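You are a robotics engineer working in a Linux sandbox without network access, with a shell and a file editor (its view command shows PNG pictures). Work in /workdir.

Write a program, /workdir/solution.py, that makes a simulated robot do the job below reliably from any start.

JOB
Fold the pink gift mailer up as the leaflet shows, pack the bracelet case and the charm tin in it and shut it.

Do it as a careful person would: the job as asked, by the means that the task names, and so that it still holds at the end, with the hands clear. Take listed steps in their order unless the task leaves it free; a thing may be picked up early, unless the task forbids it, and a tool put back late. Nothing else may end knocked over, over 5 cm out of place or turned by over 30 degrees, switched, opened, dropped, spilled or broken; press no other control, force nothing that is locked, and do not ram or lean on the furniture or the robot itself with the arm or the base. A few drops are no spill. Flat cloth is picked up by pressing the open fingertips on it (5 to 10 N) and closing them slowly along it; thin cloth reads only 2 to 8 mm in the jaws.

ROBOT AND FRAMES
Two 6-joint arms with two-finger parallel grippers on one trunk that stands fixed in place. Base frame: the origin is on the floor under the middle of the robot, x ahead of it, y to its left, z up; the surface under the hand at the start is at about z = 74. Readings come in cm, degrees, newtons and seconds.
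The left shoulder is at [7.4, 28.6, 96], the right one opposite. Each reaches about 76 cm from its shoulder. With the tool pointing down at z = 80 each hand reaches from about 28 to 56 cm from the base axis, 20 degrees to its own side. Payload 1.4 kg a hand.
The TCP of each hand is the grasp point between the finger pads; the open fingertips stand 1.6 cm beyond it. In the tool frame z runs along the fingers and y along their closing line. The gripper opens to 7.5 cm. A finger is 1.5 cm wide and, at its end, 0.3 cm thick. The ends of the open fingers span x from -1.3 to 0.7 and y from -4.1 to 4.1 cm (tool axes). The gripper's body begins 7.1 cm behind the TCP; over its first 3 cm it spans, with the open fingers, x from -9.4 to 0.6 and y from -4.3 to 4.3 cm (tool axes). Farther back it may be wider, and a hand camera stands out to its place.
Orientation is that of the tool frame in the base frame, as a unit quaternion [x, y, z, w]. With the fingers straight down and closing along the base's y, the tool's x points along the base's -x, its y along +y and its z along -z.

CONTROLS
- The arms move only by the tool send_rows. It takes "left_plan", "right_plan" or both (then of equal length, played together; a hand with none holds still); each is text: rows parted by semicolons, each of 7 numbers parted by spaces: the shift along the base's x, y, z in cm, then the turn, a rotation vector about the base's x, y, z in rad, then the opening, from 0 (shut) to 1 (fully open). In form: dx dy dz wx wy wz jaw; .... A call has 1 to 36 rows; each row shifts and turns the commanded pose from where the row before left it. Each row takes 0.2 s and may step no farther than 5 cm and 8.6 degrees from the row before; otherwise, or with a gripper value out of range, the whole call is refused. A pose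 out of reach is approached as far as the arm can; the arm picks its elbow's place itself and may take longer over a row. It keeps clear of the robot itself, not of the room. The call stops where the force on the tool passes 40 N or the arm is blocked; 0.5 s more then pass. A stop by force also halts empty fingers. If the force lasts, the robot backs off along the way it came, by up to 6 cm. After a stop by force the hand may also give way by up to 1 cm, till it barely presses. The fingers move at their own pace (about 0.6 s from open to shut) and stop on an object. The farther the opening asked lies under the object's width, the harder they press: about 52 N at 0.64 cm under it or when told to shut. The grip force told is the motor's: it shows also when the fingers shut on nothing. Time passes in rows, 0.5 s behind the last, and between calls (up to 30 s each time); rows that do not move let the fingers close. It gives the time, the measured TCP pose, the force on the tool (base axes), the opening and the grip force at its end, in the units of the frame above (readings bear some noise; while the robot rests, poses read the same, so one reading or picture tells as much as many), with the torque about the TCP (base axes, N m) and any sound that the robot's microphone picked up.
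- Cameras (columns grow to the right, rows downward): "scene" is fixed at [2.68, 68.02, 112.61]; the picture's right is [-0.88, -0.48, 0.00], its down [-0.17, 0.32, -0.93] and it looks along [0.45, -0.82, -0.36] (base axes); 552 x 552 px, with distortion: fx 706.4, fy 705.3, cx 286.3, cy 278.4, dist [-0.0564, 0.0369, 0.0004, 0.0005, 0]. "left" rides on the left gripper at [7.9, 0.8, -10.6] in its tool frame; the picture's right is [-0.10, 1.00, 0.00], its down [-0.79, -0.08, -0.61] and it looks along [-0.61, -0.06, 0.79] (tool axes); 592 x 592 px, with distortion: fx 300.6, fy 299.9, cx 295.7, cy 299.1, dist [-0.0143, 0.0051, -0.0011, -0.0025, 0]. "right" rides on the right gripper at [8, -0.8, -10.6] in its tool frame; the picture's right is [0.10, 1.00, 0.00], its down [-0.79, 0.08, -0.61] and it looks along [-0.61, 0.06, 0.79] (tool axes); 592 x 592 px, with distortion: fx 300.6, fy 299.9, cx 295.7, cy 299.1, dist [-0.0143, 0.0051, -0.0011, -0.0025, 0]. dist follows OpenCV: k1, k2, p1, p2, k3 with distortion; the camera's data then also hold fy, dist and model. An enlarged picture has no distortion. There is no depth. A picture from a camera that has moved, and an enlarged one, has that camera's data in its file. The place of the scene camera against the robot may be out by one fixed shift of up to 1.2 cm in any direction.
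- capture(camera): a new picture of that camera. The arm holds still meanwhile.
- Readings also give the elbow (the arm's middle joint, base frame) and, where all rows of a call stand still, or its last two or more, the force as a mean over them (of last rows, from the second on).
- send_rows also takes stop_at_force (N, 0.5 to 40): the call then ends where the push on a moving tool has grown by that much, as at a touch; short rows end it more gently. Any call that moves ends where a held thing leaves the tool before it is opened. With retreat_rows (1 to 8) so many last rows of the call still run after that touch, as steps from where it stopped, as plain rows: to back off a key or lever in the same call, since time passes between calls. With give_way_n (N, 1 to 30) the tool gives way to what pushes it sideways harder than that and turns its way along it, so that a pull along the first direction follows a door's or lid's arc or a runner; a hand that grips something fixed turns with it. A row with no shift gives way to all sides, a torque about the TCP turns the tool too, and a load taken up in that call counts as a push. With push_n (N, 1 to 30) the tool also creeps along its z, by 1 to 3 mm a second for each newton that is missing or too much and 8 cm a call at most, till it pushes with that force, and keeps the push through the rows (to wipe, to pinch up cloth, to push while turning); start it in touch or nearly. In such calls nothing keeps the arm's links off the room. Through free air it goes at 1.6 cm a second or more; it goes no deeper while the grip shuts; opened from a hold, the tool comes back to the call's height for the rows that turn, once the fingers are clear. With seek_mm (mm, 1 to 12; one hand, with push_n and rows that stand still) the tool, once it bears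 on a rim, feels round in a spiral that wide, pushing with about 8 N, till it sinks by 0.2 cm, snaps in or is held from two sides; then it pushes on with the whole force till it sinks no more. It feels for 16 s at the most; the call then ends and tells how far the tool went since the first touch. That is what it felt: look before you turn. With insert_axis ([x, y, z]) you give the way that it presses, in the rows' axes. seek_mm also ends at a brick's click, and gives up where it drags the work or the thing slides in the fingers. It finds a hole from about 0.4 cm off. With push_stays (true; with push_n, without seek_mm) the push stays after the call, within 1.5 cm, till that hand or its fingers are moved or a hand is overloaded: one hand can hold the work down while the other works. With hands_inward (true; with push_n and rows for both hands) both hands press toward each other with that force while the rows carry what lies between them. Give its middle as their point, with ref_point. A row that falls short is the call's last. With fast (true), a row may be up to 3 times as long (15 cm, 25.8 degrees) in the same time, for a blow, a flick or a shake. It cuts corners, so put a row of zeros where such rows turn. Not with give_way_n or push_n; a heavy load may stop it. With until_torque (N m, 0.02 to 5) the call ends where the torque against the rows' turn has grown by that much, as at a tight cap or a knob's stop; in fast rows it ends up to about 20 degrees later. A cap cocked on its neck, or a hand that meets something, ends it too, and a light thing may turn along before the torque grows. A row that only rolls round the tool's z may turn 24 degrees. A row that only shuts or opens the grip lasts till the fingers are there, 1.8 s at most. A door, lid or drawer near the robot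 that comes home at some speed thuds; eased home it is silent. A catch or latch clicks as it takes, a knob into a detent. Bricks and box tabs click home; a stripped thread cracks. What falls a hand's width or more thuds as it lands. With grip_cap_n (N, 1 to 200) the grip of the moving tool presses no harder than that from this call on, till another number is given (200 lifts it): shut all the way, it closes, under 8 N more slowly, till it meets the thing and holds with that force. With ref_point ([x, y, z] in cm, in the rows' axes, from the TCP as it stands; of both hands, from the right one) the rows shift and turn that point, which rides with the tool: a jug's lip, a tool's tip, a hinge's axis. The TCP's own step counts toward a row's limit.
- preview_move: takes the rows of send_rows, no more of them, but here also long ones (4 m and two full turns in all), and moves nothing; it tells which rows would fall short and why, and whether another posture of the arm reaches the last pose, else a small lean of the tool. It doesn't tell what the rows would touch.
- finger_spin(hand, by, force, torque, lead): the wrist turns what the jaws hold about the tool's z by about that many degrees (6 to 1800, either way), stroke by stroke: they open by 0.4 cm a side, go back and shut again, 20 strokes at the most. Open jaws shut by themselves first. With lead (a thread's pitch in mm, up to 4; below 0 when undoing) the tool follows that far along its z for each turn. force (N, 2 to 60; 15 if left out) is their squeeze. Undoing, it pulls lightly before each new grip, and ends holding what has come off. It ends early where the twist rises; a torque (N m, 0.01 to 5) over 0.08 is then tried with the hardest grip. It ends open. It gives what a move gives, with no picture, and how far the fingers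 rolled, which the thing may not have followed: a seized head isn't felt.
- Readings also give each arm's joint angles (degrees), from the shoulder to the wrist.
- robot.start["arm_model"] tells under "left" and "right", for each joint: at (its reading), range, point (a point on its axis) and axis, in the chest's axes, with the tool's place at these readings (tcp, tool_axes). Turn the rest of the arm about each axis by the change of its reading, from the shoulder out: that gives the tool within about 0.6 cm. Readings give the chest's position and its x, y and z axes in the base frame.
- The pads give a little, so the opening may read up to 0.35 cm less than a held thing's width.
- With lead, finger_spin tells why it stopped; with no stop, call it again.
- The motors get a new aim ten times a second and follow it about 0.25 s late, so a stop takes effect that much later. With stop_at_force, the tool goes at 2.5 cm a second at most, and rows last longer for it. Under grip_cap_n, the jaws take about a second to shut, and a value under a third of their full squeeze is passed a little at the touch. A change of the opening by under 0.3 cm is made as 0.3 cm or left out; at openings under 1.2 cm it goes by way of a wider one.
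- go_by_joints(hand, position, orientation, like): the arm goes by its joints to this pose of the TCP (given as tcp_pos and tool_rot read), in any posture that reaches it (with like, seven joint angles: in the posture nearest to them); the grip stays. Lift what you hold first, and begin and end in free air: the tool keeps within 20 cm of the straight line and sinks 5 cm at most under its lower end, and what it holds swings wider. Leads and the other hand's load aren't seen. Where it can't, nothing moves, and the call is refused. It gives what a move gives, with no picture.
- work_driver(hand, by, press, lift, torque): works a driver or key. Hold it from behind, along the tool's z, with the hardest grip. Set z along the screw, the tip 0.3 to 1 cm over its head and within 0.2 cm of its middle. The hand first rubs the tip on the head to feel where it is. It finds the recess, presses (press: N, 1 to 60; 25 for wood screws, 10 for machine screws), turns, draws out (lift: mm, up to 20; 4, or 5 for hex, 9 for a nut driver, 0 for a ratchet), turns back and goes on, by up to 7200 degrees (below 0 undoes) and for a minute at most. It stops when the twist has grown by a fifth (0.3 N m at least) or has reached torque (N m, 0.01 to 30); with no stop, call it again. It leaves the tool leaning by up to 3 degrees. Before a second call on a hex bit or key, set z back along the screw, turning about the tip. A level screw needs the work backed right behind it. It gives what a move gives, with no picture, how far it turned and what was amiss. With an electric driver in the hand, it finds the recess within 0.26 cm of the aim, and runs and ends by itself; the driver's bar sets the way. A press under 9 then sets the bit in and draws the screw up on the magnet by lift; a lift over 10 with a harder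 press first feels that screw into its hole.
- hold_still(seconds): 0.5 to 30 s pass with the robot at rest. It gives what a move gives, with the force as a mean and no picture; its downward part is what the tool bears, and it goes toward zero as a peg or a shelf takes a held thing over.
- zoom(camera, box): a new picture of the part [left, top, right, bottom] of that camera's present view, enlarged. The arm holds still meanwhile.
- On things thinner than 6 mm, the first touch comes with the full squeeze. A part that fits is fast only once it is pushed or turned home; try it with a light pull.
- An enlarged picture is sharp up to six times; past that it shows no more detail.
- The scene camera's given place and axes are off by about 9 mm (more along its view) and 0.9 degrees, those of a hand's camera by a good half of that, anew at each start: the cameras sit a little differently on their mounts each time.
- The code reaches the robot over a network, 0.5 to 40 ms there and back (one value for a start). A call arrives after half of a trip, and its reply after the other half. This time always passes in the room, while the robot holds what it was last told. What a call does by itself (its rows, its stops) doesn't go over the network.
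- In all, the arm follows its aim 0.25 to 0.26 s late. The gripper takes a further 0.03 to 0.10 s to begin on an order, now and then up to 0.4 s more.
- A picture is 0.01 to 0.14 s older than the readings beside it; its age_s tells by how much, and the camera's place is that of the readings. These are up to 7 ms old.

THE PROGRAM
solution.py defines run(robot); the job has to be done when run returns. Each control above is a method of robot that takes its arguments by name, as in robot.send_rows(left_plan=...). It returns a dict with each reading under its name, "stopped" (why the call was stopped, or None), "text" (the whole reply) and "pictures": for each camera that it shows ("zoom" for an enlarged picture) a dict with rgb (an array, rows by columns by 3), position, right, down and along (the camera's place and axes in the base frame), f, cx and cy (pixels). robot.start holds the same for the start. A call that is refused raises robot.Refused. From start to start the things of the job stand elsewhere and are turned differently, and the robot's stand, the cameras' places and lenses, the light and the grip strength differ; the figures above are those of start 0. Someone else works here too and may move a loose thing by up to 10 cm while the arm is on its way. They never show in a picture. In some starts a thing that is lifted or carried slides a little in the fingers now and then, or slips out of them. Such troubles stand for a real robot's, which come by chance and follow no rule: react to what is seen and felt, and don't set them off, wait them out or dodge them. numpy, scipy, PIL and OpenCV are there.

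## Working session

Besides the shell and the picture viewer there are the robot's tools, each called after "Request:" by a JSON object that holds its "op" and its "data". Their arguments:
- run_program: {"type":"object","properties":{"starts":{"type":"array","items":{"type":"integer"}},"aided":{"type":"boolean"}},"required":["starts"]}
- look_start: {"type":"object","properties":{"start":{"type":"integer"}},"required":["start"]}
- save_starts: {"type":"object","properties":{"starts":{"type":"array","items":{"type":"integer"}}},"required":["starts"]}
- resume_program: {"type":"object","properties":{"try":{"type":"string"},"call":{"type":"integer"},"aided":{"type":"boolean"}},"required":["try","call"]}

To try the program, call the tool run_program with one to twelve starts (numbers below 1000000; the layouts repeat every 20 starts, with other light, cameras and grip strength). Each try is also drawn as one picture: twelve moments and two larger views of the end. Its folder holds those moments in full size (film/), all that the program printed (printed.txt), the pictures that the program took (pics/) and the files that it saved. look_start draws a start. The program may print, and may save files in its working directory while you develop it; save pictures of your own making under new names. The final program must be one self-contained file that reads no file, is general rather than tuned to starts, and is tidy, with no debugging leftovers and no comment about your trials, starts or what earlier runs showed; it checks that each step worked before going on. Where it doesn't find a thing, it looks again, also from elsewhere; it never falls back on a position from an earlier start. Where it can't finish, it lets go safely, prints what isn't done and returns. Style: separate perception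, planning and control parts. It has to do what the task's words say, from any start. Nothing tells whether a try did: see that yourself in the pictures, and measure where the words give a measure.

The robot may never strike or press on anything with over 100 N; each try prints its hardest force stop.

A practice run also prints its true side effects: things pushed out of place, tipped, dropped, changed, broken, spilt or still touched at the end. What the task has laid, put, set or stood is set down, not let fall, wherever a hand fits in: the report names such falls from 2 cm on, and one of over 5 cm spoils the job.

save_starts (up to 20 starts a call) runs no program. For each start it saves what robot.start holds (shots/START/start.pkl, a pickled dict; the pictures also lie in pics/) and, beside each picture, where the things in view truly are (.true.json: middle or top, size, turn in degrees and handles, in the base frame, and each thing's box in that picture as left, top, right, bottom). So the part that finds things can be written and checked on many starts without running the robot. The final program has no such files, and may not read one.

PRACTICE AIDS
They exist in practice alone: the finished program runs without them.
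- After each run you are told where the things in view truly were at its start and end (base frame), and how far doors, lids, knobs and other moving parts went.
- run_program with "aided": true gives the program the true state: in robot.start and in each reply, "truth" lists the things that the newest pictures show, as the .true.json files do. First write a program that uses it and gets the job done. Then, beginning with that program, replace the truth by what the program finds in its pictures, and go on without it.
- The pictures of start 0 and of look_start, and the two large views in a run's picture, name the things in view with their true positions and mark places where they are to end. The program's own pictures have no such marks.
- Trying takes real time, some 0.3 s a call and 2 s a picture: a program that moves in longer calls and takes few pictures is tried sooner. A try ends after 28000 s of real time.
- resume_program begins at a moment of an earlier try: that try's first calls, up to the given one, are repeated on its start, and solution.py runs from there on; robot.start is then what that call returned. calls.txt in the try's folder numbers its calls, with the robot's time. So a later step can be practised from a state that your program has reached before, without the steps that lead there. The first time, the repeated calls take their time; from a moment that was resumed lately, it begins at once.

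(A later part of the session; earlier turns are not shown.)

```bash
cd /workdir; cat src/g_job.py; ls runs/109_start516/pics | grep png | tr '\n' ' '
```

```text
MOST_TRIES = 10
UNRAISED = 10       # a front wall that lies lower has not been picked up at all
LOCK = "roll the front wall and lock its tabs"
BENT_COVER = {"back": (46, 94), "lid": (36, 94), "flap": (50, 100), "far wing": (76, 100), "near wing": (76, 100)}


class Job(Packer):
    """The order of the work: each step is chosen by what the last look showed."""

    def __init__(self, robot):
        super().__init__(robot)
        self.overbend = {}
        self.tries = Counter()
        self.passed = set()
        self.lifts = Counter()      # of each panel's edge, since a finger last tried to pick it up
        self.calibrated = self.seated = self.pressed = False

    def bring_mailer(self, left=(), right=()):
        """Slides the mailer square to the robot, to where each hand reaches some places and the stands leave room."""
        card = surface_points(panel_frames(frame(None, TABLE * EZ), self.estimate.angles), 1.0)

        def fault(pose, margin):
            x, y, yaw = pose
            lacks = [self.room.edge + 8.5 - x, self.room.overlap(carry(frame(turn(EZ, yaw), (x, y, 0)), card)) + 0.8]
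            crowding = [self.control.crowding(hand, self.at(*place, mailer=pose + (shift, 0, 0)))
                        for hand, places in zip(HANDS, (left, right)) for place in places for shift in (-margin, margin)]
            return max(0, max(lacks) + margin, *crowding) + (abs(yaw) > 4 or not 3.5 < y < 14)

        if fault(self.pose, 0.3) == 0:
            return
        goal = min((vec(x, y, 0) for x in np.arange(27, 44) for y in (6, 9, 12)),
                   key=lambda pose: 10 * fault(pose, 1.3) + abs(pose[0] - 38.5) + 0.5 * pose[1])
        for _ in range(3):
            if fault(self.pose, 0.3) <= fault(goal, 0.9) or (np.abs(self.pose - goal) < (0.6, 1.5, 2)).all():
                break
            self.clear_way(goal)
            with self.checked("left", -3, self.standing(*EARS)):
                self.slide_mailer(goal)

    def bring_side(self, side):
        self.bring_mailer(left=[((side * 11.5, 4, 0.5), -90, 4.5, 90 - side * 90, JAW, (0, 0, -28)),
                                ((side * 15.9, 5.5, 0.6), -90, 22, 90 + 5 * side, 0)],
                          right=[((0, -6, 0), 70, 25, -100, 0)])

    def bring_wing(self, side):
        self.bring_mailer(left=[((0, -17, 0), -90, 38, 90, 0)],
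                          right=[((side * 10.3, -22, 0.5), 90, 4.5, 90 - side * 90, JAW, (0, 0, -28)),
                                 ((side * 14.6, -23.5, 0.6), 90, 36, -90, 0)])

    def bring_ear(self, side, end, start):
        sweeper, holder = HANDS[::end]
        point, *bearing = self.at_ear(side, end, start, 0, EAR_BERTH)
        self.bring_mailer(**{sweeper: [(point + lift * EZ, *bearing) for lift in (0, 6.5)],
                             holder: [((side * 9.2 * (not self.locked), -end * 4.4, 4.0), end * 90, 35, -end * 90, 4)]})

    def bring_front(self):
        self.bring_mailer(left=[((0, 21.5, z), 0, 48, 90, 0) for z in (0.5, 9)] + [((0, 7.3, 1.6), 0)],
                          right=[((-9.3, -1.8, 1.3), 90, 30, -90, 4), ((-4.4, 7, 6.3), -25, 66, -105, 0, (0, -3, -29), FLANK)])

    def bring_lid(self):
        self.bring_mailer(left=[((0, 7.3, 3.8), 0)],
                          right=[((0, -29, 2.3), 0, 90 - self.angle("flap"), -90, 3), ((0, -21, 16.5), 0, -16, -90, 3)])

    def bend_for(self, hinge, rest, most):
        """How far to bend a crease for it to rest at an angle; farther each time it has come back short."""
        if hinge in self.overbend:
            self.overbend[hinge] += np.clip((rest - self.angle(hinge)) / 0.657, 3, 8) * (self.angle(hinge) > rest - 20)
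        return int(min(self.overbend.setdefault(hinge, 10 + rest / 0.657), most))

    def push_for(self, hinge):
        """How hard to bear on a panel's edge; harder each time it has slipped away."""
        return min(6 + 1.5 * self.tries[f"fold the {hinge}"], 12)

    def set_out(self):
        self.calibrate()
        self.bring_side(1)
        self.calibrate()
        self.calibrated = True

    def lies_flat(self, hinge):
        """Whether a panel's edge is too low for a finger to pick up; one that a finger has missed must be well up."""
        return self.lifts[hinge] < 3 and self.angle(hinge) < (5 if self.lifts[hinge] else 18)

    def lift(self, hinge, hand, crease, heading, y, side=1):
        self.lifts[hinge] += 1
        with self.checked(hand, y, {hinge: (0, 24)}, side):
            self.park(OTHER[hand])
            self.lift_edge(hand, crease, heading)

    def fold_side(self, side):
        hinge = SIDES[side] + " side"
        self.bring_side(side)
        if self.lies_flat(hinge):
            self.lift(hinge, "left", Crease(side * SIDE_X, 4, 90 - side * 90, 5.73), -90, 0, side)
        if not self.lies_flat(hinge):
            self.lifts[hinge] = 0
            with self.checked("left", 0, {hinge: (0, 100)}, side):
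                self.come_over("left", self.at((side * 15, 6, 3), -90, 22, 90, 0))
                self.hold_down("right", 0, -6, 70, 25, -100)
                self.fold_over("left", Crease(side * SIDE_X, 5.5, 90 - side * 90, 5.73), -90, 22, 90 + 5 * side,
                               min(self.angle(hinge), 55), self.bend_for(hinge, 83, 150), self.push_for(hinge))

    def fold_ear(self, side, end):
        hinge = f"{SIDES[side]} {'front' if end > 0 else 'back'} ear"
        sweeper, holder = HANDS[::end]
        start = (self.angle(hinge) - 12) * (abs(self.angle(hinge)) > 12)
        stop = self.bend_for(hinge, 91 if end > 0 else 96, 162)
        self.bring_ear(side, end, start)
        brushed = self.standing(*[name for name in HINGES if SIDES[side] + " side" in hinge_chain(name)])
        with self.checked(sweeper, end * 4, brushed | {hinge: (-100, 104)}, side):
            self.come_over(sweeper, self.at((side * 11, end * 13, 9), -end * 90, 35, end * 90, 0))
            if self.locked:
                self.pinch_front()
            else:
                self.grip_side(holder, side, -end * 4.4)
            self.sweep_ear(sweeper, side, end, start, stop)
            self.rise(sweeper)
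            self.let_go(holder)

    def fold_front(self):
        self.bring_front()
        if any(self.short_of(name + " front ear", 81) for name in SIDES.values()):
            return
        with self.guarded():
            if not self.locked:
                self.lifts["inner"] = 0
                self.roll_front()
                self.work_wall_down()
            if self.locked or self.control.clicked:
                self.park("right")
                self.press_front(7.6, 8.1, 7.2)
                self.seated = self.control.clicked or self.tries[LOCK] > 3
        if self.control.clicked or self.seated:
            self.fix(TRAY)
        else:
            self.fixed, self.hoped = set(), TRAY
            self.estimate.expect("front", 52, 4)
            self.look("left", 6, self.standing(*EARS) | {"front": (0, 70), "roll": (0, 60), "inner": (6, 90)})
            if self.angle("front") < UNRAISED:
                for hinge in ("roll", "inner"):
                    self.estimate.expect(hinge, 0, 3)
        self.look("right", -3, {name + " back ear": (50, 110) for name in SIDES.values()})

    def fold_wing(self, side):
        hinge = SIDES[side] + " wing"
        self.bring_wing(side)
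        if self.lies_flat(hinge):
            self.lift(hinge, "right", Crease(side * WING_X, -22, 90 - side * 90, 4.9), 90, -18, side)
        if not self.lies_flat(hinge):
            self.lifts[hinge] = 0
            with self.checked("right", -18, {hinge: (0, 102)}, side):
                self.come_over("right", self.at((side * 14, -23.5, 3), 90, 36, -90, 0))
                self.hold_down("left", 0, -17, -90, 38, 90)
                self.fold_over("right", Crease(side * WING_X, -23.5, 90 - side * 90, 4.9), 90, 36, -90,
                               min(self.angle(hinge), 55), self.bend_for(hinge, 93, 165), self.push_for(hinge))

    def fold_flap(self):
        crease = Crease(0, FLAP_Y, -90, 4.78)
        if self.lies_flat("flap"):
            self.lift("flap", "right", crease, 0, -24)
        if not self.lies_flat("flap"):
            self.lifts["flap"] = 0
            with self.checked("right", -24, {"flap": (0, 100)}):
                self.come_over("right", self.at((0, -33, 3), 0, 25, -90, 0))
                self.hold_down("left", 0, -17, -90, 38, 90)
                self.fold_over("right", crease, 0, 25, -90, min(self.angle("flap"), 55),
                               self.bend_for("flap", 65, 130), self.push_for("flap"))

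    def fill(self, thing):
        if not any(self.packed(other) for other in THINGS):
            self.bring_lid()
        self.pack(thing)

    def shut(self):
        held = self.pose
        with self.checked("left", 0):
            self.park("right")
            self.pinch_front()
            if self.lid_lies():
                self.lift_lid()
                self.look("right", -17, {"back": (0, 28), "lid": (-4, 20), "flap": (40, 84)}, alone=False)
            if self.lid_lies():
                raise Trouble("the lid did not stay up")
            if self.angle("lid") < 30:
                self.unsure.update(BENT_COVER | {"back": (10, 94), "lid": (0, 94)})
                self.raise_back()
                self.bend_lid(held)
            else:
                self.catch_lid(held)
            self.unsure.update(BENT_COVER)
            self.tuck_flap(held)
            for hinge, angle in COVER.items():
                self.estimate.expect(hinge, angle, 3)
            self.hoped = COVER

    def press_shut(self):
        """Seats the front wall once more and makes the lid lie flush, with its flap and wings all in."""
        with self.checked("left", 0, BENT_COVER):
            self.fixed, self.hoped = self.fixed - set(COVER), COVER
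            self.park("right")
            self.press_front(7.1, 7.5)
            self.level_lid()
            self.pressed = True

    def short_of(self, hinge, angle):
        """Whether a crease needs more folding; a little less will do once it has passed, or been tried three times."""
        slack = max(4 * ((hinge, angle) in self.passed), 3 * (self.tries[f"fold the {hinge}"] - 2))
        if self.loose(hinge) and self.angle(hinge) < angle - slack:
            return True
        self.passed.add((hinge, angle))
        return False

    def next_step(self):
        """The first step of the leaflet that is not done, as its name and how to do it; None at the end."""
        if self.room is None:
            return "find the blank", self.survey
        if self.lost:
            return "find the mailer again", self.find_mailer
        if not self.calibrated:
            return "lay out the blank", self.set_out
        if self.angle("front") < UNRAISED and self.lies_flat("inner"):
            return "lift the inner wall", lambda: self.lift("inner", "left", Crease(0, INNER_Y, 90, 5.47), 0, 6)
        for side, name in SIDES.items():
            if self.short_of(name + " side", 72):
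                return f"fold the {name} side", lambda: self.fold_side(side)
        if self.angle("back") < 30:
            for side, name in reversed(SIDES.items()):
                for end, word, least in ((1, "front", 81), (-1, "back", 89 if self.seated else 70)):
                    if self.short_of(f"{name} {word} ear", least):
                        return f"fold the {name} {word} ear", lambda: self.fold_ear(side, end)
            if not self.seated:
                return LOCK, self.fold_front
            for side, name in SIDES.items():
                if self.short_of(name + " wing", 88):
                    return f"fold the {name} wing", lambda: self.fold_wing(side)
            if self.short_of("flap", 54):
                return "fold the flap", self.fold_flap
            for thing in THINGS:
                if not self.packed(thing):
                    return f"pack the {thing.name}", lambda: self.fill(thing)
        if self.angle("back") + self.angle("lid") < 150:
            return "shut the lid", self.shut
        return None if self.closed and self.pressed else ("press the lid home", self.press_shut)

    def work(self):
        """Does step after step; returns the name of the one at which it had to give up, if any."""
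        while step := self.next_step():
            name, do = step
            self.tries[name] += 1
            if self.tries[name] > MOST_TRIES:
                return name
            try:
                do()
            except Trouble as trouble:
                print(f"Could not {name}: {trouble}.")
                self.back_off()
                self.lost = True
        return None


def run(robot):
    job = Job(robot)
    undone = job.work()
    with suppress(Trouble):
        job.park(*HANDS)
    print(f"Not done: {undone}, and the steps after it." if undone else "The mailer is folded, packed and shut.")
000_left.png 000_right.png 000_scene.png 006_zoom.png 007_left.png 009_zoom.png 010_left.png 013_zoom.png 014_left.png 016_left.png 018_left.png 022_zoom.png 023_right.png 026_right.png 028_right.png 031_right.png 033_right.png 038_right.png 040_right.png 043_right.png 045_right.png 047_right.png 050_right.png 054_left.png 056_left.png 059_left.png 061_left.png 063_left.png 066_left.png 101_left.png 103_left.png 107_right.png 109_right.png 112_right.png 114_right.png 116_right.png 119_right.png 123_left.png 125_left.png 127_left.png 130_left.png 132_left.png 134_left.png 161_left.png 163_left.png 187_left.png 189_left.png 219_left.png 221_left.png 255_left.png 258_left.png 294_left.png 297_left.png 323_left.png 325_left.png 356_left.png 358_left.png 377_left.png 379_left.png 410_left.png 412_left.png 431_right.png 433_right.png 465_left.png 468_left.png 488_left.png 490_left.png 510_right.png 512_right.png 546_left.png 548_left.png 611_right.png 613_right.png 635_right.png 637_right.png 667_right.png 669_right.png 693_right.png 695_right.png 722_right.png 724_right.png 747_right.png 749_right.png 780_right.png 782_right.png 784_right.png 787_right.png 806_right.png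 808_right.png 810_right.png 813_left.png 816_left.png 840_left.png 842_left.png 844_left.png 859_right.png 861_right.png 895_left.png 897_left.png 917_left.png 919_left.png 
```

```bash
cd /workdir; sed -n 775,850p runs/109_start516/calls.txt | cut -c1-160; python3 - <<'E'
import cv2,numpy as np
d='runs/109_start516/pics/'
n=['806_right','808_right','810_right','813_left','816_left','840_left','842_left','844_left']
t=[]
for k in n:
    a=cv2.resize(cv2.imread(d+k+'.png'),(400,400)); cv2.putText(a,k,(5,18),0,0.6,(255,255,255),2); t.append(a)
cv2.imwrite('/tmp/a.png',np.vstack([np.hstack(t[:4]),np.hstack(t[4:])]))
E
```

```text
775 1331.2 s send_rows
776 1332.0 s go_by_joints
777 1332.7 s send_rows
778 1333.4 s go_by_joints
779 1337.5 s send_rows
780 1337.6 s capture
781 1341.1 s send_rows
782 1341.1 s capture
783 1342.9 s send_rows
784 1342.9 s capture
785 1344.7 s send_rows
786 1345.8 s send_rows
787 1349.6 s send_rows
788 1350.3 s send_rows
789 1353.0 s send_rows
790 1354.5 s send_rows
791 1357.1 s send_rows
792 1360.8 s send_rows
793 1365.3 s hold_still
794 1367.5 s send_rows
795 1368.8 s send_rows
796 1369.7 s send_rows
797 1373.5 s send_rows
798 1373.5 s capture
799 1377.0 s send_rows
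800 1377.0 s capture
801 1381.2 s send_rows
802 1382.8 s send_rows
803 1384.3 s send_rows
804 1385.0 s send_rows
805 1386.3 s send_rows
806 1391.5 s send_rows
807 1392.8 s send_rows
808 1394.1 s send_rows
809 1395.0 s send_rows
810 1395.8 s send_rows
811 1399.1 s send_rows
812 1400.4 s send_rows
813 1404.1 s send_rows
814 1406.2 s send_rows
815 1409.7 s send_rows
816 1411.1 s send_rows
817 1411.8 s send_rows
818 1412.5 s send_rows
819 1413.3 s send_rows
820 1416.2 s send_rows
821 1418.4 s send_rows
822 1419.3 s send_rows
823 1420.2 s send_rows
824 1420.9 s send_rows
825 1421.6 s send_rows
826 1423.0 s send_rows
827 1423.8 s send_rows
828 1428.3 s hold_still
829 1429.0 s send_rows
830 1430.9 s send_rows
831 1434.5 s send_rows
832 1437.6 s send_rows
833 1437.6 s capture
834 1441.2 s send_rows
835 1441.2 s capture
836 1445.8 s send_rows
837 1446.7 s send_rows
838 1447.4 s send_rows
839 1448.1 s send_rows
840 1448.8 s send_rows
841 1449.5 s send_rows
842 1450.2 s send_rows
843 1451.0 s send_rows
844 1451.7 s send_rows
845 1453.2 s send_rows
846 1454.1 s send_rows
847 1455.0 s send_rows
848 1459.6 s hold_still
849 1460.9 s send_rows
850 1462.6 s send_rows
```

View /tmp/a.png

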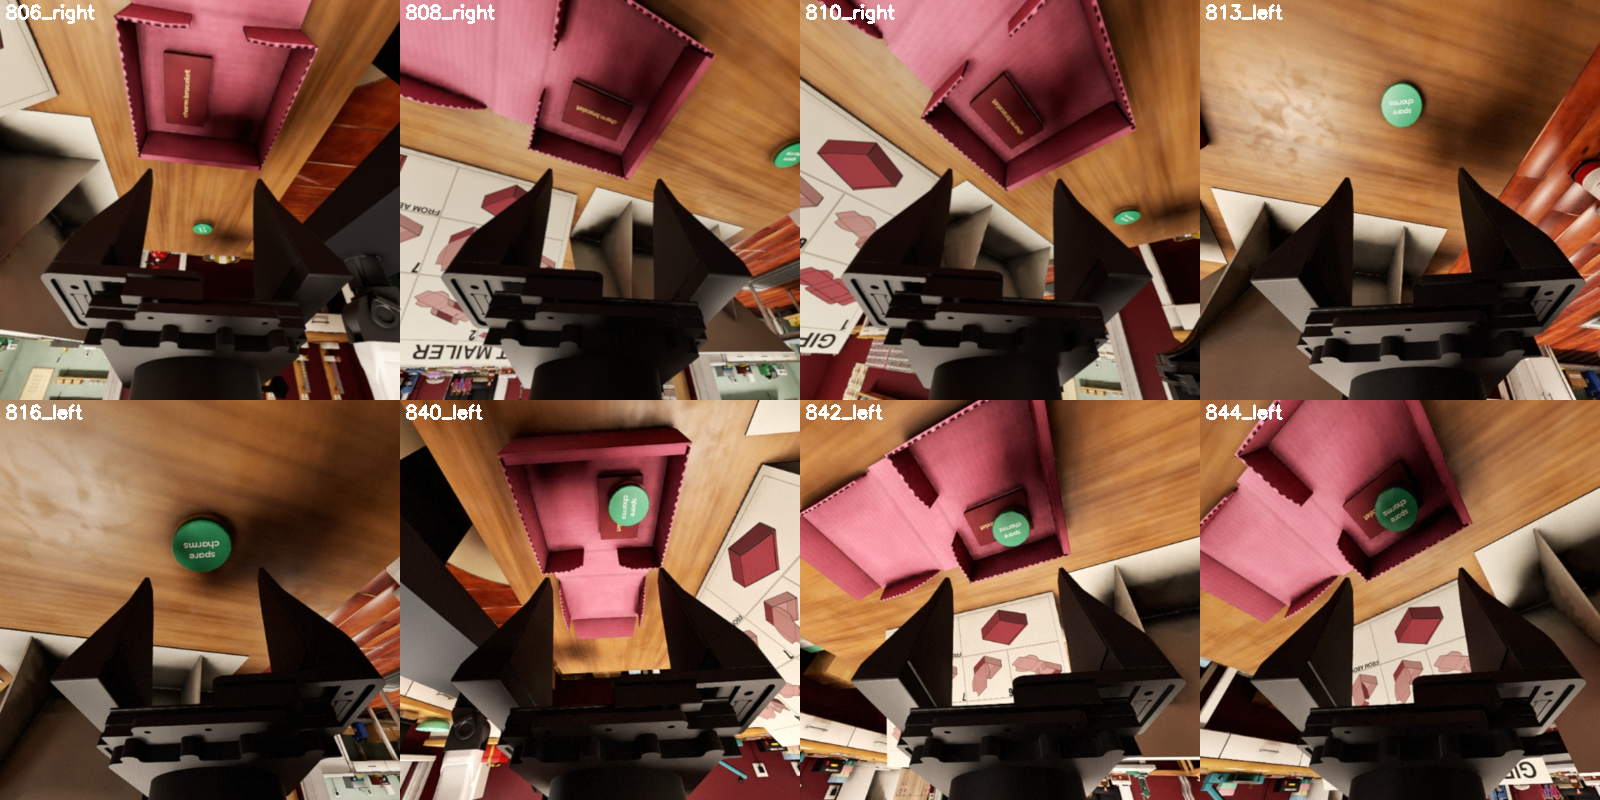

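```bash
cd /workdir; grep -n "class \|    def \|^def " src/c_perception.py | head -90; grep -n "def note_things" -A32 src/e_planning.py; grep -n "def look" -A50 src/e_planning.py; grep -n "def checked" -B2 -A24 src/e_planning.py; grep -n "def guarded" -B2 -A24 src/e_planning.py;  grep -n "def back_off" -A34 src/e_planning.py
```

```text
6:class Picture:
9:    def __init__(self, data, hand, joints, tool, opening):
19:    def project(self, pose, points):
30:    def on_plane(self, pose, pixels, height):
37:    def inside(self, pixels, border=0):
41:    def contrast(self):
44:    def gripper_mask(self):
53:    def top_view(self, pose, image, grid, fill=0.0):
60:def sample(image, pixels):
64:def level_grid(centre, half, cell, height):
71:def channels(rgb, blur=1.0):
75:def card_or_wood(rgb):
89:def find_fingertip(picture, near):
114:def draw_panel_map():
126:def panel_at(points):
131:def surface_points(frames, spacing):
138:def edge_samples(spacing=0.4):
155:def first_hit(frames, eye, points):
167:class Outline:
170:    def __init__(self, picture, camera, frames, wanted=None):
193:class Contrast:
196:    def __init__(self, picture):
204:    def across(self, outline, reach):
213:    def nearest(self, outline, reach):
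222:def search_mailer(views, angles, centre, reach, yaws, cell=0.5):
244:class Room:
251:    def __init__(self, views, card, things):
265:    def see_table(self, views):
283:    def find_edge(self, views, shown):
298:    def overlap(self, points, radii=0.0):
307:class Thing:
310:    def __init__(self, name, hand, outline, height):
314:    def corners(self, place, yaw):
317:    def find(self, picture, camera):
323:def clusters(mask, gap, least):
330:class Case(Thing):
337:    def sightings(self, picture, camera):
356:class Tin(Thing):
361:    def shadow(self, place, eye):
367:    def sightings(self, picture, camera):
398:class Estimate:
409:    def __init__(self, arms):
418:    def floor(self):
423:    def angles(self):
426:    def frames(self):
429:    def index(self, hinge):
432:    def spread(self, hinge):
435:    def sag(self, hand):
439:    def arm_errors(self, hand, joints, errors=None):
446:    def correction(self, hand, joints, errors=None):
452:    def camera(self, picture, state=None):
460:    def mounted(picture, errors):
466:    def reset(self, index, value, spread):
471:    def expect(self, hinge, angle, spread):
474:    def loosen(self, shift, yaw):
478:    def slacken(self, hinge, spread):
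481:    def place(self, pose, shift, yaw):
486:    def see_fingertips(self, picture):
494:        def pixels(state):
509:    def camera_slopes(self, picture):
520:    def edge_slopes(self, picture, camera, camera_slopes, frames, outline):
532:    def fit_edges(self, picture, reaches, wanted=None):
553:    def views(self, pictures):
558:    def fit_pose(self, pictures, wanted=None):
571:    def sweep(self, views, hinge, low, high, wanted):
573:        def score(angle):
583:    def track(self, pictures, changed):
585:        def riding(hinges):
603:    def shows(self, pictures, angles):
239:    def note_things(self, pictures, things):
240-        """Keeps the best sighting of each thing; returns the things that were seen."""
241-        seen = []
242-        for thing in things:
243-            fit, place, yaw = max((thing.find(*view) for view in self.estimate.views(pictures)), key=lambda f: f[0])
244-            if fit > 0.78:
245-                self.sightings[thing] = (place, yaw)
246-                seen.append(thing)
247-        return seen
248-
249-    def survey(self):
250-        """Finds the blank, the free part of the table and the things to pack."""
251-        pictures = self.pictures_of_table()
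252-        if not self.estimate.fit_pose(pictures):
253-            raise Trouble("the flat mailer is not to be seen")
254-        things = [(self.sightings[thing][0], thing.radius) for thing in self.note_things(pictures, THINGS)]
255-        self.control.room = Room(self.estimate.views(pictures), surface_points(self.estimate.frames(), 1.0), things)
256-        self.lost = False
257-
258-    def find_mailer(self):
259-        """Looks all over the table for the mailer, and at every crease that may have given way."""
260-        pictures = self.pictures_of_table()
261-        for hinge, angle in self.estimate.angles.items():
262-            if angle > 3 and self.loose(hinge):
263-                self.unsure.setdefault(hinge, (max(angle - 30, 0), angle + 14))
264-        self.estimate.loosen(10, 15)
265-        self.estimate.track(pictures, self.unsure)
266-        self.look("left", 0)
267-        self.look("right", -16)
268-
269-    def calibrate(self):
270-        """Learns each arm's errors from close pictures of the blank, in postures like those of the work."""
271-        x = min(38, self.room.stands[np.abs(self.room.y) < 22].min() - 13)
203:    def look(self, hand, y, changed=None, side=1, alone=True):
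204-        """Looks down on the mailer at y from two sides and brings the estimate up to date."""
205-        s = OWN[hand]
206-        self.unsure.update(changed or {})
207-        if alone:
208-            self.rise(hand)
209-            self.park(OTHER[hand])
210-        for back in (0, 9):
211-            views = [self.at((0, y, 3 + back / 2), -s * 90, 14 + back, s * 90, JAW, ref=SIGHT),
212-                     self.at((2.5 * side - 1.5, y, 3 + back / 2), -s * 15, 10 + back, s * 150, JAW, ref=SIGHT)]
213-            self.rise(hand)
214-            pictures = [self.picture_from(hand, self.within_reach(hand, view)) for view in views]
215-            self.estimate.loosen(1.0, 3.0)
216-            for hinge in HINGES:
217-                self.estimate.slacken(hinge, 1.5 if self.angle(hinge) > 3 and hinge not in self.fixed else 0.2)
218-            if self.hoped and self.estimate.shows(pictures, self.hoped):
219-                self.fix(self.hoped)
220-            if self.closed or self.estimate.track(pictures, self.unsure):
221-                self.unsure, self.hoped, self.lost = {}, {}, False
222-                return pictures
223-        raise Trouble("the mailer is not where it was seen")
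224-
225-    def pictures_of_table(self):
226-        """Pictures of the whole table, from somewhat other places each time."""
227-        pictures, (dx, swerve) = [], ((0, 0), (-2, -25), (2, 25))[self.surveys % 3]
228-        self.surveys += 1
229-        for hand in HANDS:
230-            self.park(*HANDS)
231-            s = OWN[hand]
232-            for x, y, heading in ((40, 10, -20), (28, 6, -35), (38, 24, -90), (39, 39, -85), (36, 52, -75)):
233-                views = [self.raised(hand, on_table((x + k * dx, s * y, 18), s * (heading + k * swerve), jaw=JAW), self.travel_height())
234-                         for k in (1, 0)]
235-                pictures.append(self.picture_from(hand, min(views, key=lambda view: self.control.crowding(hand, view))))
236-        self.park(*HANDS)
237-        return sorted(pictures, key=lambda picture: -(picture.contrast.colour > 0).sum())
238-
239-    def note_things(self, pictures, things):
240-        """Keeps the best sighting of each thing; returns the things that were seen."""
241-        seen = []
242-        for thing in things:
243-            fit, place, yaw = max((thing.find(*view) for view in self.estimate.views(pictures)), key=lambda f: f[0])
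244-            if fit > 0.78:
245-                self.sightings[thing] = (place, yaw)
246-                seen.append(thing)
247-        return seen
248-
249-    def survey(self):
250-        """Finds the blank, the free part of the table and the things to pack."""
251-        pictures = self.pictures_of_table()
252-        if not self.estimate.fit_pose(pictures):
253-            raise Trouble("the flat mailer is not to be seen")
168-
169-    @contextmanager
170:    def checked(self, hand, y, changed=None, side=1):
171-        """Frames a piece of work, and looks at what came of it even if it went wrong."""
172-        with self.guarded():
173-            yield
174-        self.look(hand, y, changed, side)
175-
176-    def within_reach(self, hand, view):
177-        """A view, moved toward the middle of the hand's range for as far as it must be."""
178-        way = vec(36, OWN[hand] * 10, view.point[2] + 3) - view.point
179-        for share in np.linspace(0, 1, 9):
180-            moved = self.raised(hand, view.shifted(share * way), 0)
181-            if self.control.crowding(hand, moved) < 0.5:
182-                break
183-        return moved
184-
185-    def standing(self, *hinges):
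186-        """Where to look for those of some folded creases that may have been brushed."""
187-        return {hinge: (self.angle(hinge) - 32, min(self.angle(hinge) + 10, 102)) for hinge in hinges
188-                if self.angle(hinge) > 45 and self.loose(hinge)}
189-
190-    def fix(self, angles):
191-        """Notes that some hinges are held at these angles."""
192-        for hinge, angle in angles.items():
193-            self.estimate.expect(hinge, angle, 0.5)
194-            self.unsure.pop(hinge, None)
157-
158-    @contextmanager
159:    def guarded(self):
160-        """Frames a piece of work, and backs off if it goes wrong."""
161-        try:
162-            yield
163-        except Trouble as trouble:
164-            print(f"Backing off: {trouble}.")
165-            self.back_off()
166-
167-    # ---- looking
168-
169-    @contextmanager
170-    def checked(self, hand, y, changed=None, side=1):
171-        """Frames a piece of work, and looks at what came of it even if it went wrong."""
172-        with self.guarded():
173-            yield
174-        self.look(hand, y, changed, side)
175-
176-    def within_reach(self, hand, view):
177-        """A view, moved toward the middle of the hand's range for as far as it must be."""
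178-        way = vec(36, OWN[hand] * 10, view.point[2] + 3) - view.point
179-        for share in np.linspace(0, 1, 9):
180-            moved = self.raised(hand, view.shifted(share * way), 0)
181-            if self.control.crowding(hand, moved) < 0.5:
182-                break
183-        return moved
145:    def back_off(self):
146-        """Hand by hand, lets go of the card, draws back along the fingers and lifts them clear."""
147-        control = self.control
148-        for hand in HANDS:
149-            now = control.station[hand]
150-            with suppress(Trouble):
151-                if carry(now.pose, TIP)[2] < self.travel_height() - 0.5:
152-                    free = Station(now.pose, min(control.opening(hand) + 2.5, JAW) * (control.opening(hand) > 0.12), ref=now.ref)
153-                    control.move(hand, free, rest=4, exact=False, grip_cap_n=200)
154-                    control.move(hand, free.shifted(-4 * now.pose[:3, 2]), step=1.5, exact=False)
155-            with suppress(Trouble):
156-                self.rise(hand)
157-
158-    @contextmanager
159-    def guarded(self):
160-        """Frames a piece of work, and backs off if it goes wrong."""
161-        try:
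162-            yield
163-        except Trouble as trouble:
164-            print(f"Backing off: {trouble}.")
165-            self.back_off()
166-
167-    # ---- looking
168-
169-    @contextmanager
170-    def checked(self, hand, y, changed=None, side=1):
171-        """Frames a piece of work, and looks at what came of it even if it went wrong."""
172-        with self.guarded():
173-            yield
174-        self.look(hand, y, changed, side)
175-
176-    def within_reach(self, hand, view):
177-        """A view, moved toward the middle of the hand's range for as far as it must be."""
178-        way = vec(36, OWN[hand] * 10, view.point[2] + 3) - view.point
179-        for share in np.linspace(0, 1, 9):
```

```bash
cd /workdir; grep -n "^class Thing" -A110 src/*.py | cut -d- -f3- | head -150; sed -n 728,776p runs/109_start516/calls.txt | cut -c1-160 | tr '\n' ';'; cat dev/sol_drive.py
```

```text
src/c_perception.py:307:class Thing:
    """A flat thing to be packed, and the hand that takes it."""

    def __init__(self, name, hand, outline, height):
        self.name, self.hand, self.outline, self.height = name, hand, np.array(outline), height
        self.radius, self.width = np.linalg.norm(self.outline, axis=1).max(), np.ptp(self.outline[:, 1])

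    def corners(self, place, yaw):
        return self.outline @ turn(EZ, yaw)[:2, :2].T + place

    def find(self, picture, camera):
        """The best sighting in a picture: how well it fits (0 to 1), its place and its yaw."""
        near = [found for found in self.sightings(picture, camera) if np.linalg.norm(found[1]) < 90]
        return max(near, key=lambda found: found[0], default=(0.0, None, 0.0))


def clusters(mask, gap, least):
    """The pixels of a mask, in groups that lie more than a gap apart."""
    labels = cv2.connectedComponents(cv2.dilate(mask.astype(np.uint8), np.ones((gap, gap))))[1][mask]
    pixels = np.argwhere(mask)[:, ::-1]
    return [pixels[labels == label] for label in np.flatnonzero(np.bincount(labels) >= least)]


class Case(Thing):
    """A dark red box that is known by the line of gold writing on its lid."""

    WRITING = 5.7
    RIM = np.array([(x, s * 2.7, 0, 0, s, 0) for x in np.arange(-3.5, 3.6, 0.5) for s in (1, -1)]
                   + [(s * 4.2, y, 0, s, 0, 0) for y in np.arange(-2, 2.1, 0.5) for s in (1, -1)])

    def sightings(self, picture, camera):
        r, g, b = channels(picture.rgb, 0.8)
        red, hidden = (r - g) / (r + 10) * (b - g > -0.06 * r), picture.gripper_mask().astype(np.float32)
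        marks = cv2.morphologyEx(np.log(g + 20), cv2.MORPH_TOPHAT, np.ones((17, 17))) * (cv2.blur(red, (13, 13)) > 0.13)
        for pixels in [c for level in (0.2, 0.35, 0.55) for gap in (3, 7) for c in clusters(marks > level, gap, 25)]:
            writing = picture.on_plane(camera, pixels, TABLE + self.height)[:, :2].astype(np.float32)
            place, size, yaw = cv2.minAreaRect(writing)
            if abs(max(size) - self.WRITING) > 1.0 or min(size) > 1.7:
                continue
            yaw = wrap(yaw + 90 * (size[1] > size[0]), 180)
            top = frame(turn(EZ, yaw), (*place, TABLE + self.height))
            inner, outer = (picture.project(camera, carry(top, self.RIM[:, :3] + out * self.RIM[:, 3:])) for out in (-0.6, 0.7))
            stands_out = (sample(red, outer) < 0.1) | (np.abs(np.log((sample(b, outer) + 10) / (sample(b, inner) + 10))) > 0.12)
            shown = picture.inside(outer) & (sample(hidden, outer) < 0.5)
            good = (sample(red, inner) > 0.2) * (0.4 + 0.6 * stands_out)
            if sample(b - g, pixels).mean() < np.median(sample(b - g, inner)):
                yield np.where(shown, good, 0.6).mean() - 0.05 * abs(max(size) - self.WRITING), vec(*place), yaw


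class Tin(Thing):
    """A round tin that is known by its green lid, part of which may glare white."""

    LID = (0.9, 1.7)

    def shadow(self, place, eye):
        """The lid's outline as seen from an eye, on the plane through its middle."""
        middle, flat = TABLE + np.mean(self.LID), self.corners(place, 0)
        rings = [eye[:2] + (flat - eye[:2]) * (eye[2] - middle) / (eye[2] - TABLE - z) for z in self.LID]
        return cv2.convexHull(np.vstack(rings).astype(np.float32))

    def sightings(self, picture, camera):
        r, g, b = channels(picture.rgb, 0.8)
        tint = np.minimum(g - r, g - b + 15)
        ground = ((card_or_wood(picture.rgb) != 0) | picture.gripper_mask()).astype(np.float32)
        for level in (-0.04, 0.0, 0.06, 0.15, 0.3):
            green = cv2.morphologyEx((g - r > level * (g + 10)).astype(np.uint8), cv2.MORPH_CLOSE, np.ones((3, 3)))
            green = cv2.morphologyEx(green, cv2.MORPH_OPEN, np.ones((5, 5)))
            for contour in [c[:, 0] for c in cv2.findContours(green, cv2.RETR_EXTERNAL, cv2.CHAIN_APPROX_NONE)[0] if len(c) >= 50]:
                blob = picture.on_plane(camera, contour, TABLE + np.mean(self.LID))[:, :2].astype(np.float32)
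                hull = cv2.convexHull(blob)
                place, size, _ = cv2.minAreaRect(hull)
                if not 1.4 * self.radius < max(size) < 3 * self.radius:
                    continue
                shadow = self.shadow(place, camera[:3, 3])
                shared = cv2.intersectConvexConvex(hull, shadow)[0] * cv2.contourArea(blob) / cv2.contourArea(hull)
                overlap = shared / (cv2.contourArea(hull) + cv2.contourArea(shadow) - shared)
                rim, around = (share * contour + (1 - share) * contour.mean(0) for share in (0.9, 1.45))
                tinted, alone = (sample(tint, rim) > 5).mean(), sample(ground, around).mean()
                yield overlap * min(tinted / 0.25, 1) * min(alone / 0.7, 1), vec(*place), 0.0


CASE = Case("bracelet case", "right", [(4.2, 2.7), (-4.2, 2.7), (-4.2, -2.7), (4.2, -2.7)], 1.8)
TIN = Tin("charm tin", "left", [(2.5 * cos(a), 2.5 * sin(a)) for a in range(0, 360, 15)], 1.7)
THINGS = (CASE, TIN)


# ---- The belief ----------------------------------------------------------------

WIDE_TO_FINE = (40, 40, 30, 20, 12, 8, 5, 4, 3, 3)      # how far edges are sought, pixels


class Estimate:
    """Gaussian belief over the arms' errors, the mailer's pose and its hinge angles."""

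    ARM_SPREAD = np.r_[[0.5, 0.7, 1.0, 2.5, 2.5, 2.5],      # joint offsets
                       [0.0, 0.04, 0.06, 0.35, 0.35, 0.3],   # sag per N m
                       [0.9, 0.9, 0.5, 0.6, 0.6, 0.5],       # place of the shoulder
                       [0.45, 0.45, 0.45, 0.4, 0.4, 0.4]]    # place of the camera
    ARM_MEAN = np.r_[np.zeros(6), [0.0, 0.04, 0.03, 0.6, 0.8, 0.3], np.zeros(12)]
    ARM = {"left": slice(0, 24), "right": slice(24, 48)}
    POSE, ANGLES, JITTER = slice(48, 51), slice(51, 65), slice(65, 71)

    def __init__(self, arms):
        self.arms = arms
        self.mean = np.r_[self.ARM_MEAN, self.ARM_MEAN, [40, 0, 0], np.zeros(14 + 6)]
        spread = np.r_[self.ARM_SPREAD, self.ARM_SPREAD, [5, 5, 10], np.full(14, 0.1), np.ones(6)]
        self.cov = np.diag(spread ** 2 + 1e-8)

    # ---- what the belief says

    @property
728 1267.9 s capture;729 1268.7 s send_rows;730 1269.4 s send_rows;731 1270.5 s send_rows;732 1271.2 s send_rows;733 1272.0 s send_rows;734 1272.7 s send_rows;735 1275.8 s send_rows;736 1277.3 s send_rows;737 1281.9 s send_rows;738 1282.6 s send_rows;739 1283.9 s send_rows;740 1285.0 s send_rows;741 1285.7 s send_rows;742 1286.5 s send_rows;743 1288.0 s send_rows;744 1289.1 s send_rows;745 1290.7 s send_rows;746 1290.7 s capture;747 1294.2 s send_rows;748 1294.3 s capture;749 1296.8 s send_rows;750 1296.8 s capture;751 1301.4 s send_rows;752 1303.5 s send_rows;753 1303.5 s capture;754 1305.7 s send_rows;755 1306.6 s send_rows;756 1306.7 s capture;757 1307.4 s send_rows;758 1308.1 s send_rows;759 1309.2 s send_rows;760 1310.0 s send_rows;761 1310.7 s send_rows;762 1314.0 s send_rows;763 1315.5 s send_rows;764 1319.5 s send_rows;765 1320.2 s send_rows;766 1320.9 s send_rows;767 1322.2 s send_rows;768 1323.3 s send_rows;769 1324.1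 s send_rows;770 1324.8 s send_rows;771 1325.5 s send_rows;772 1327.7 s send_rows;773 1329.4 s send_rows;774 1330.5 s send_rows;775 1331.2 s send_rows;776 1332.0 s go_by_joints;import sys,re; sys.path.insert(0,'/workdir/dev')
from harness import *
def run(robot):
    drive(begin(robot,override=False),tries=5,troubles=8)
```

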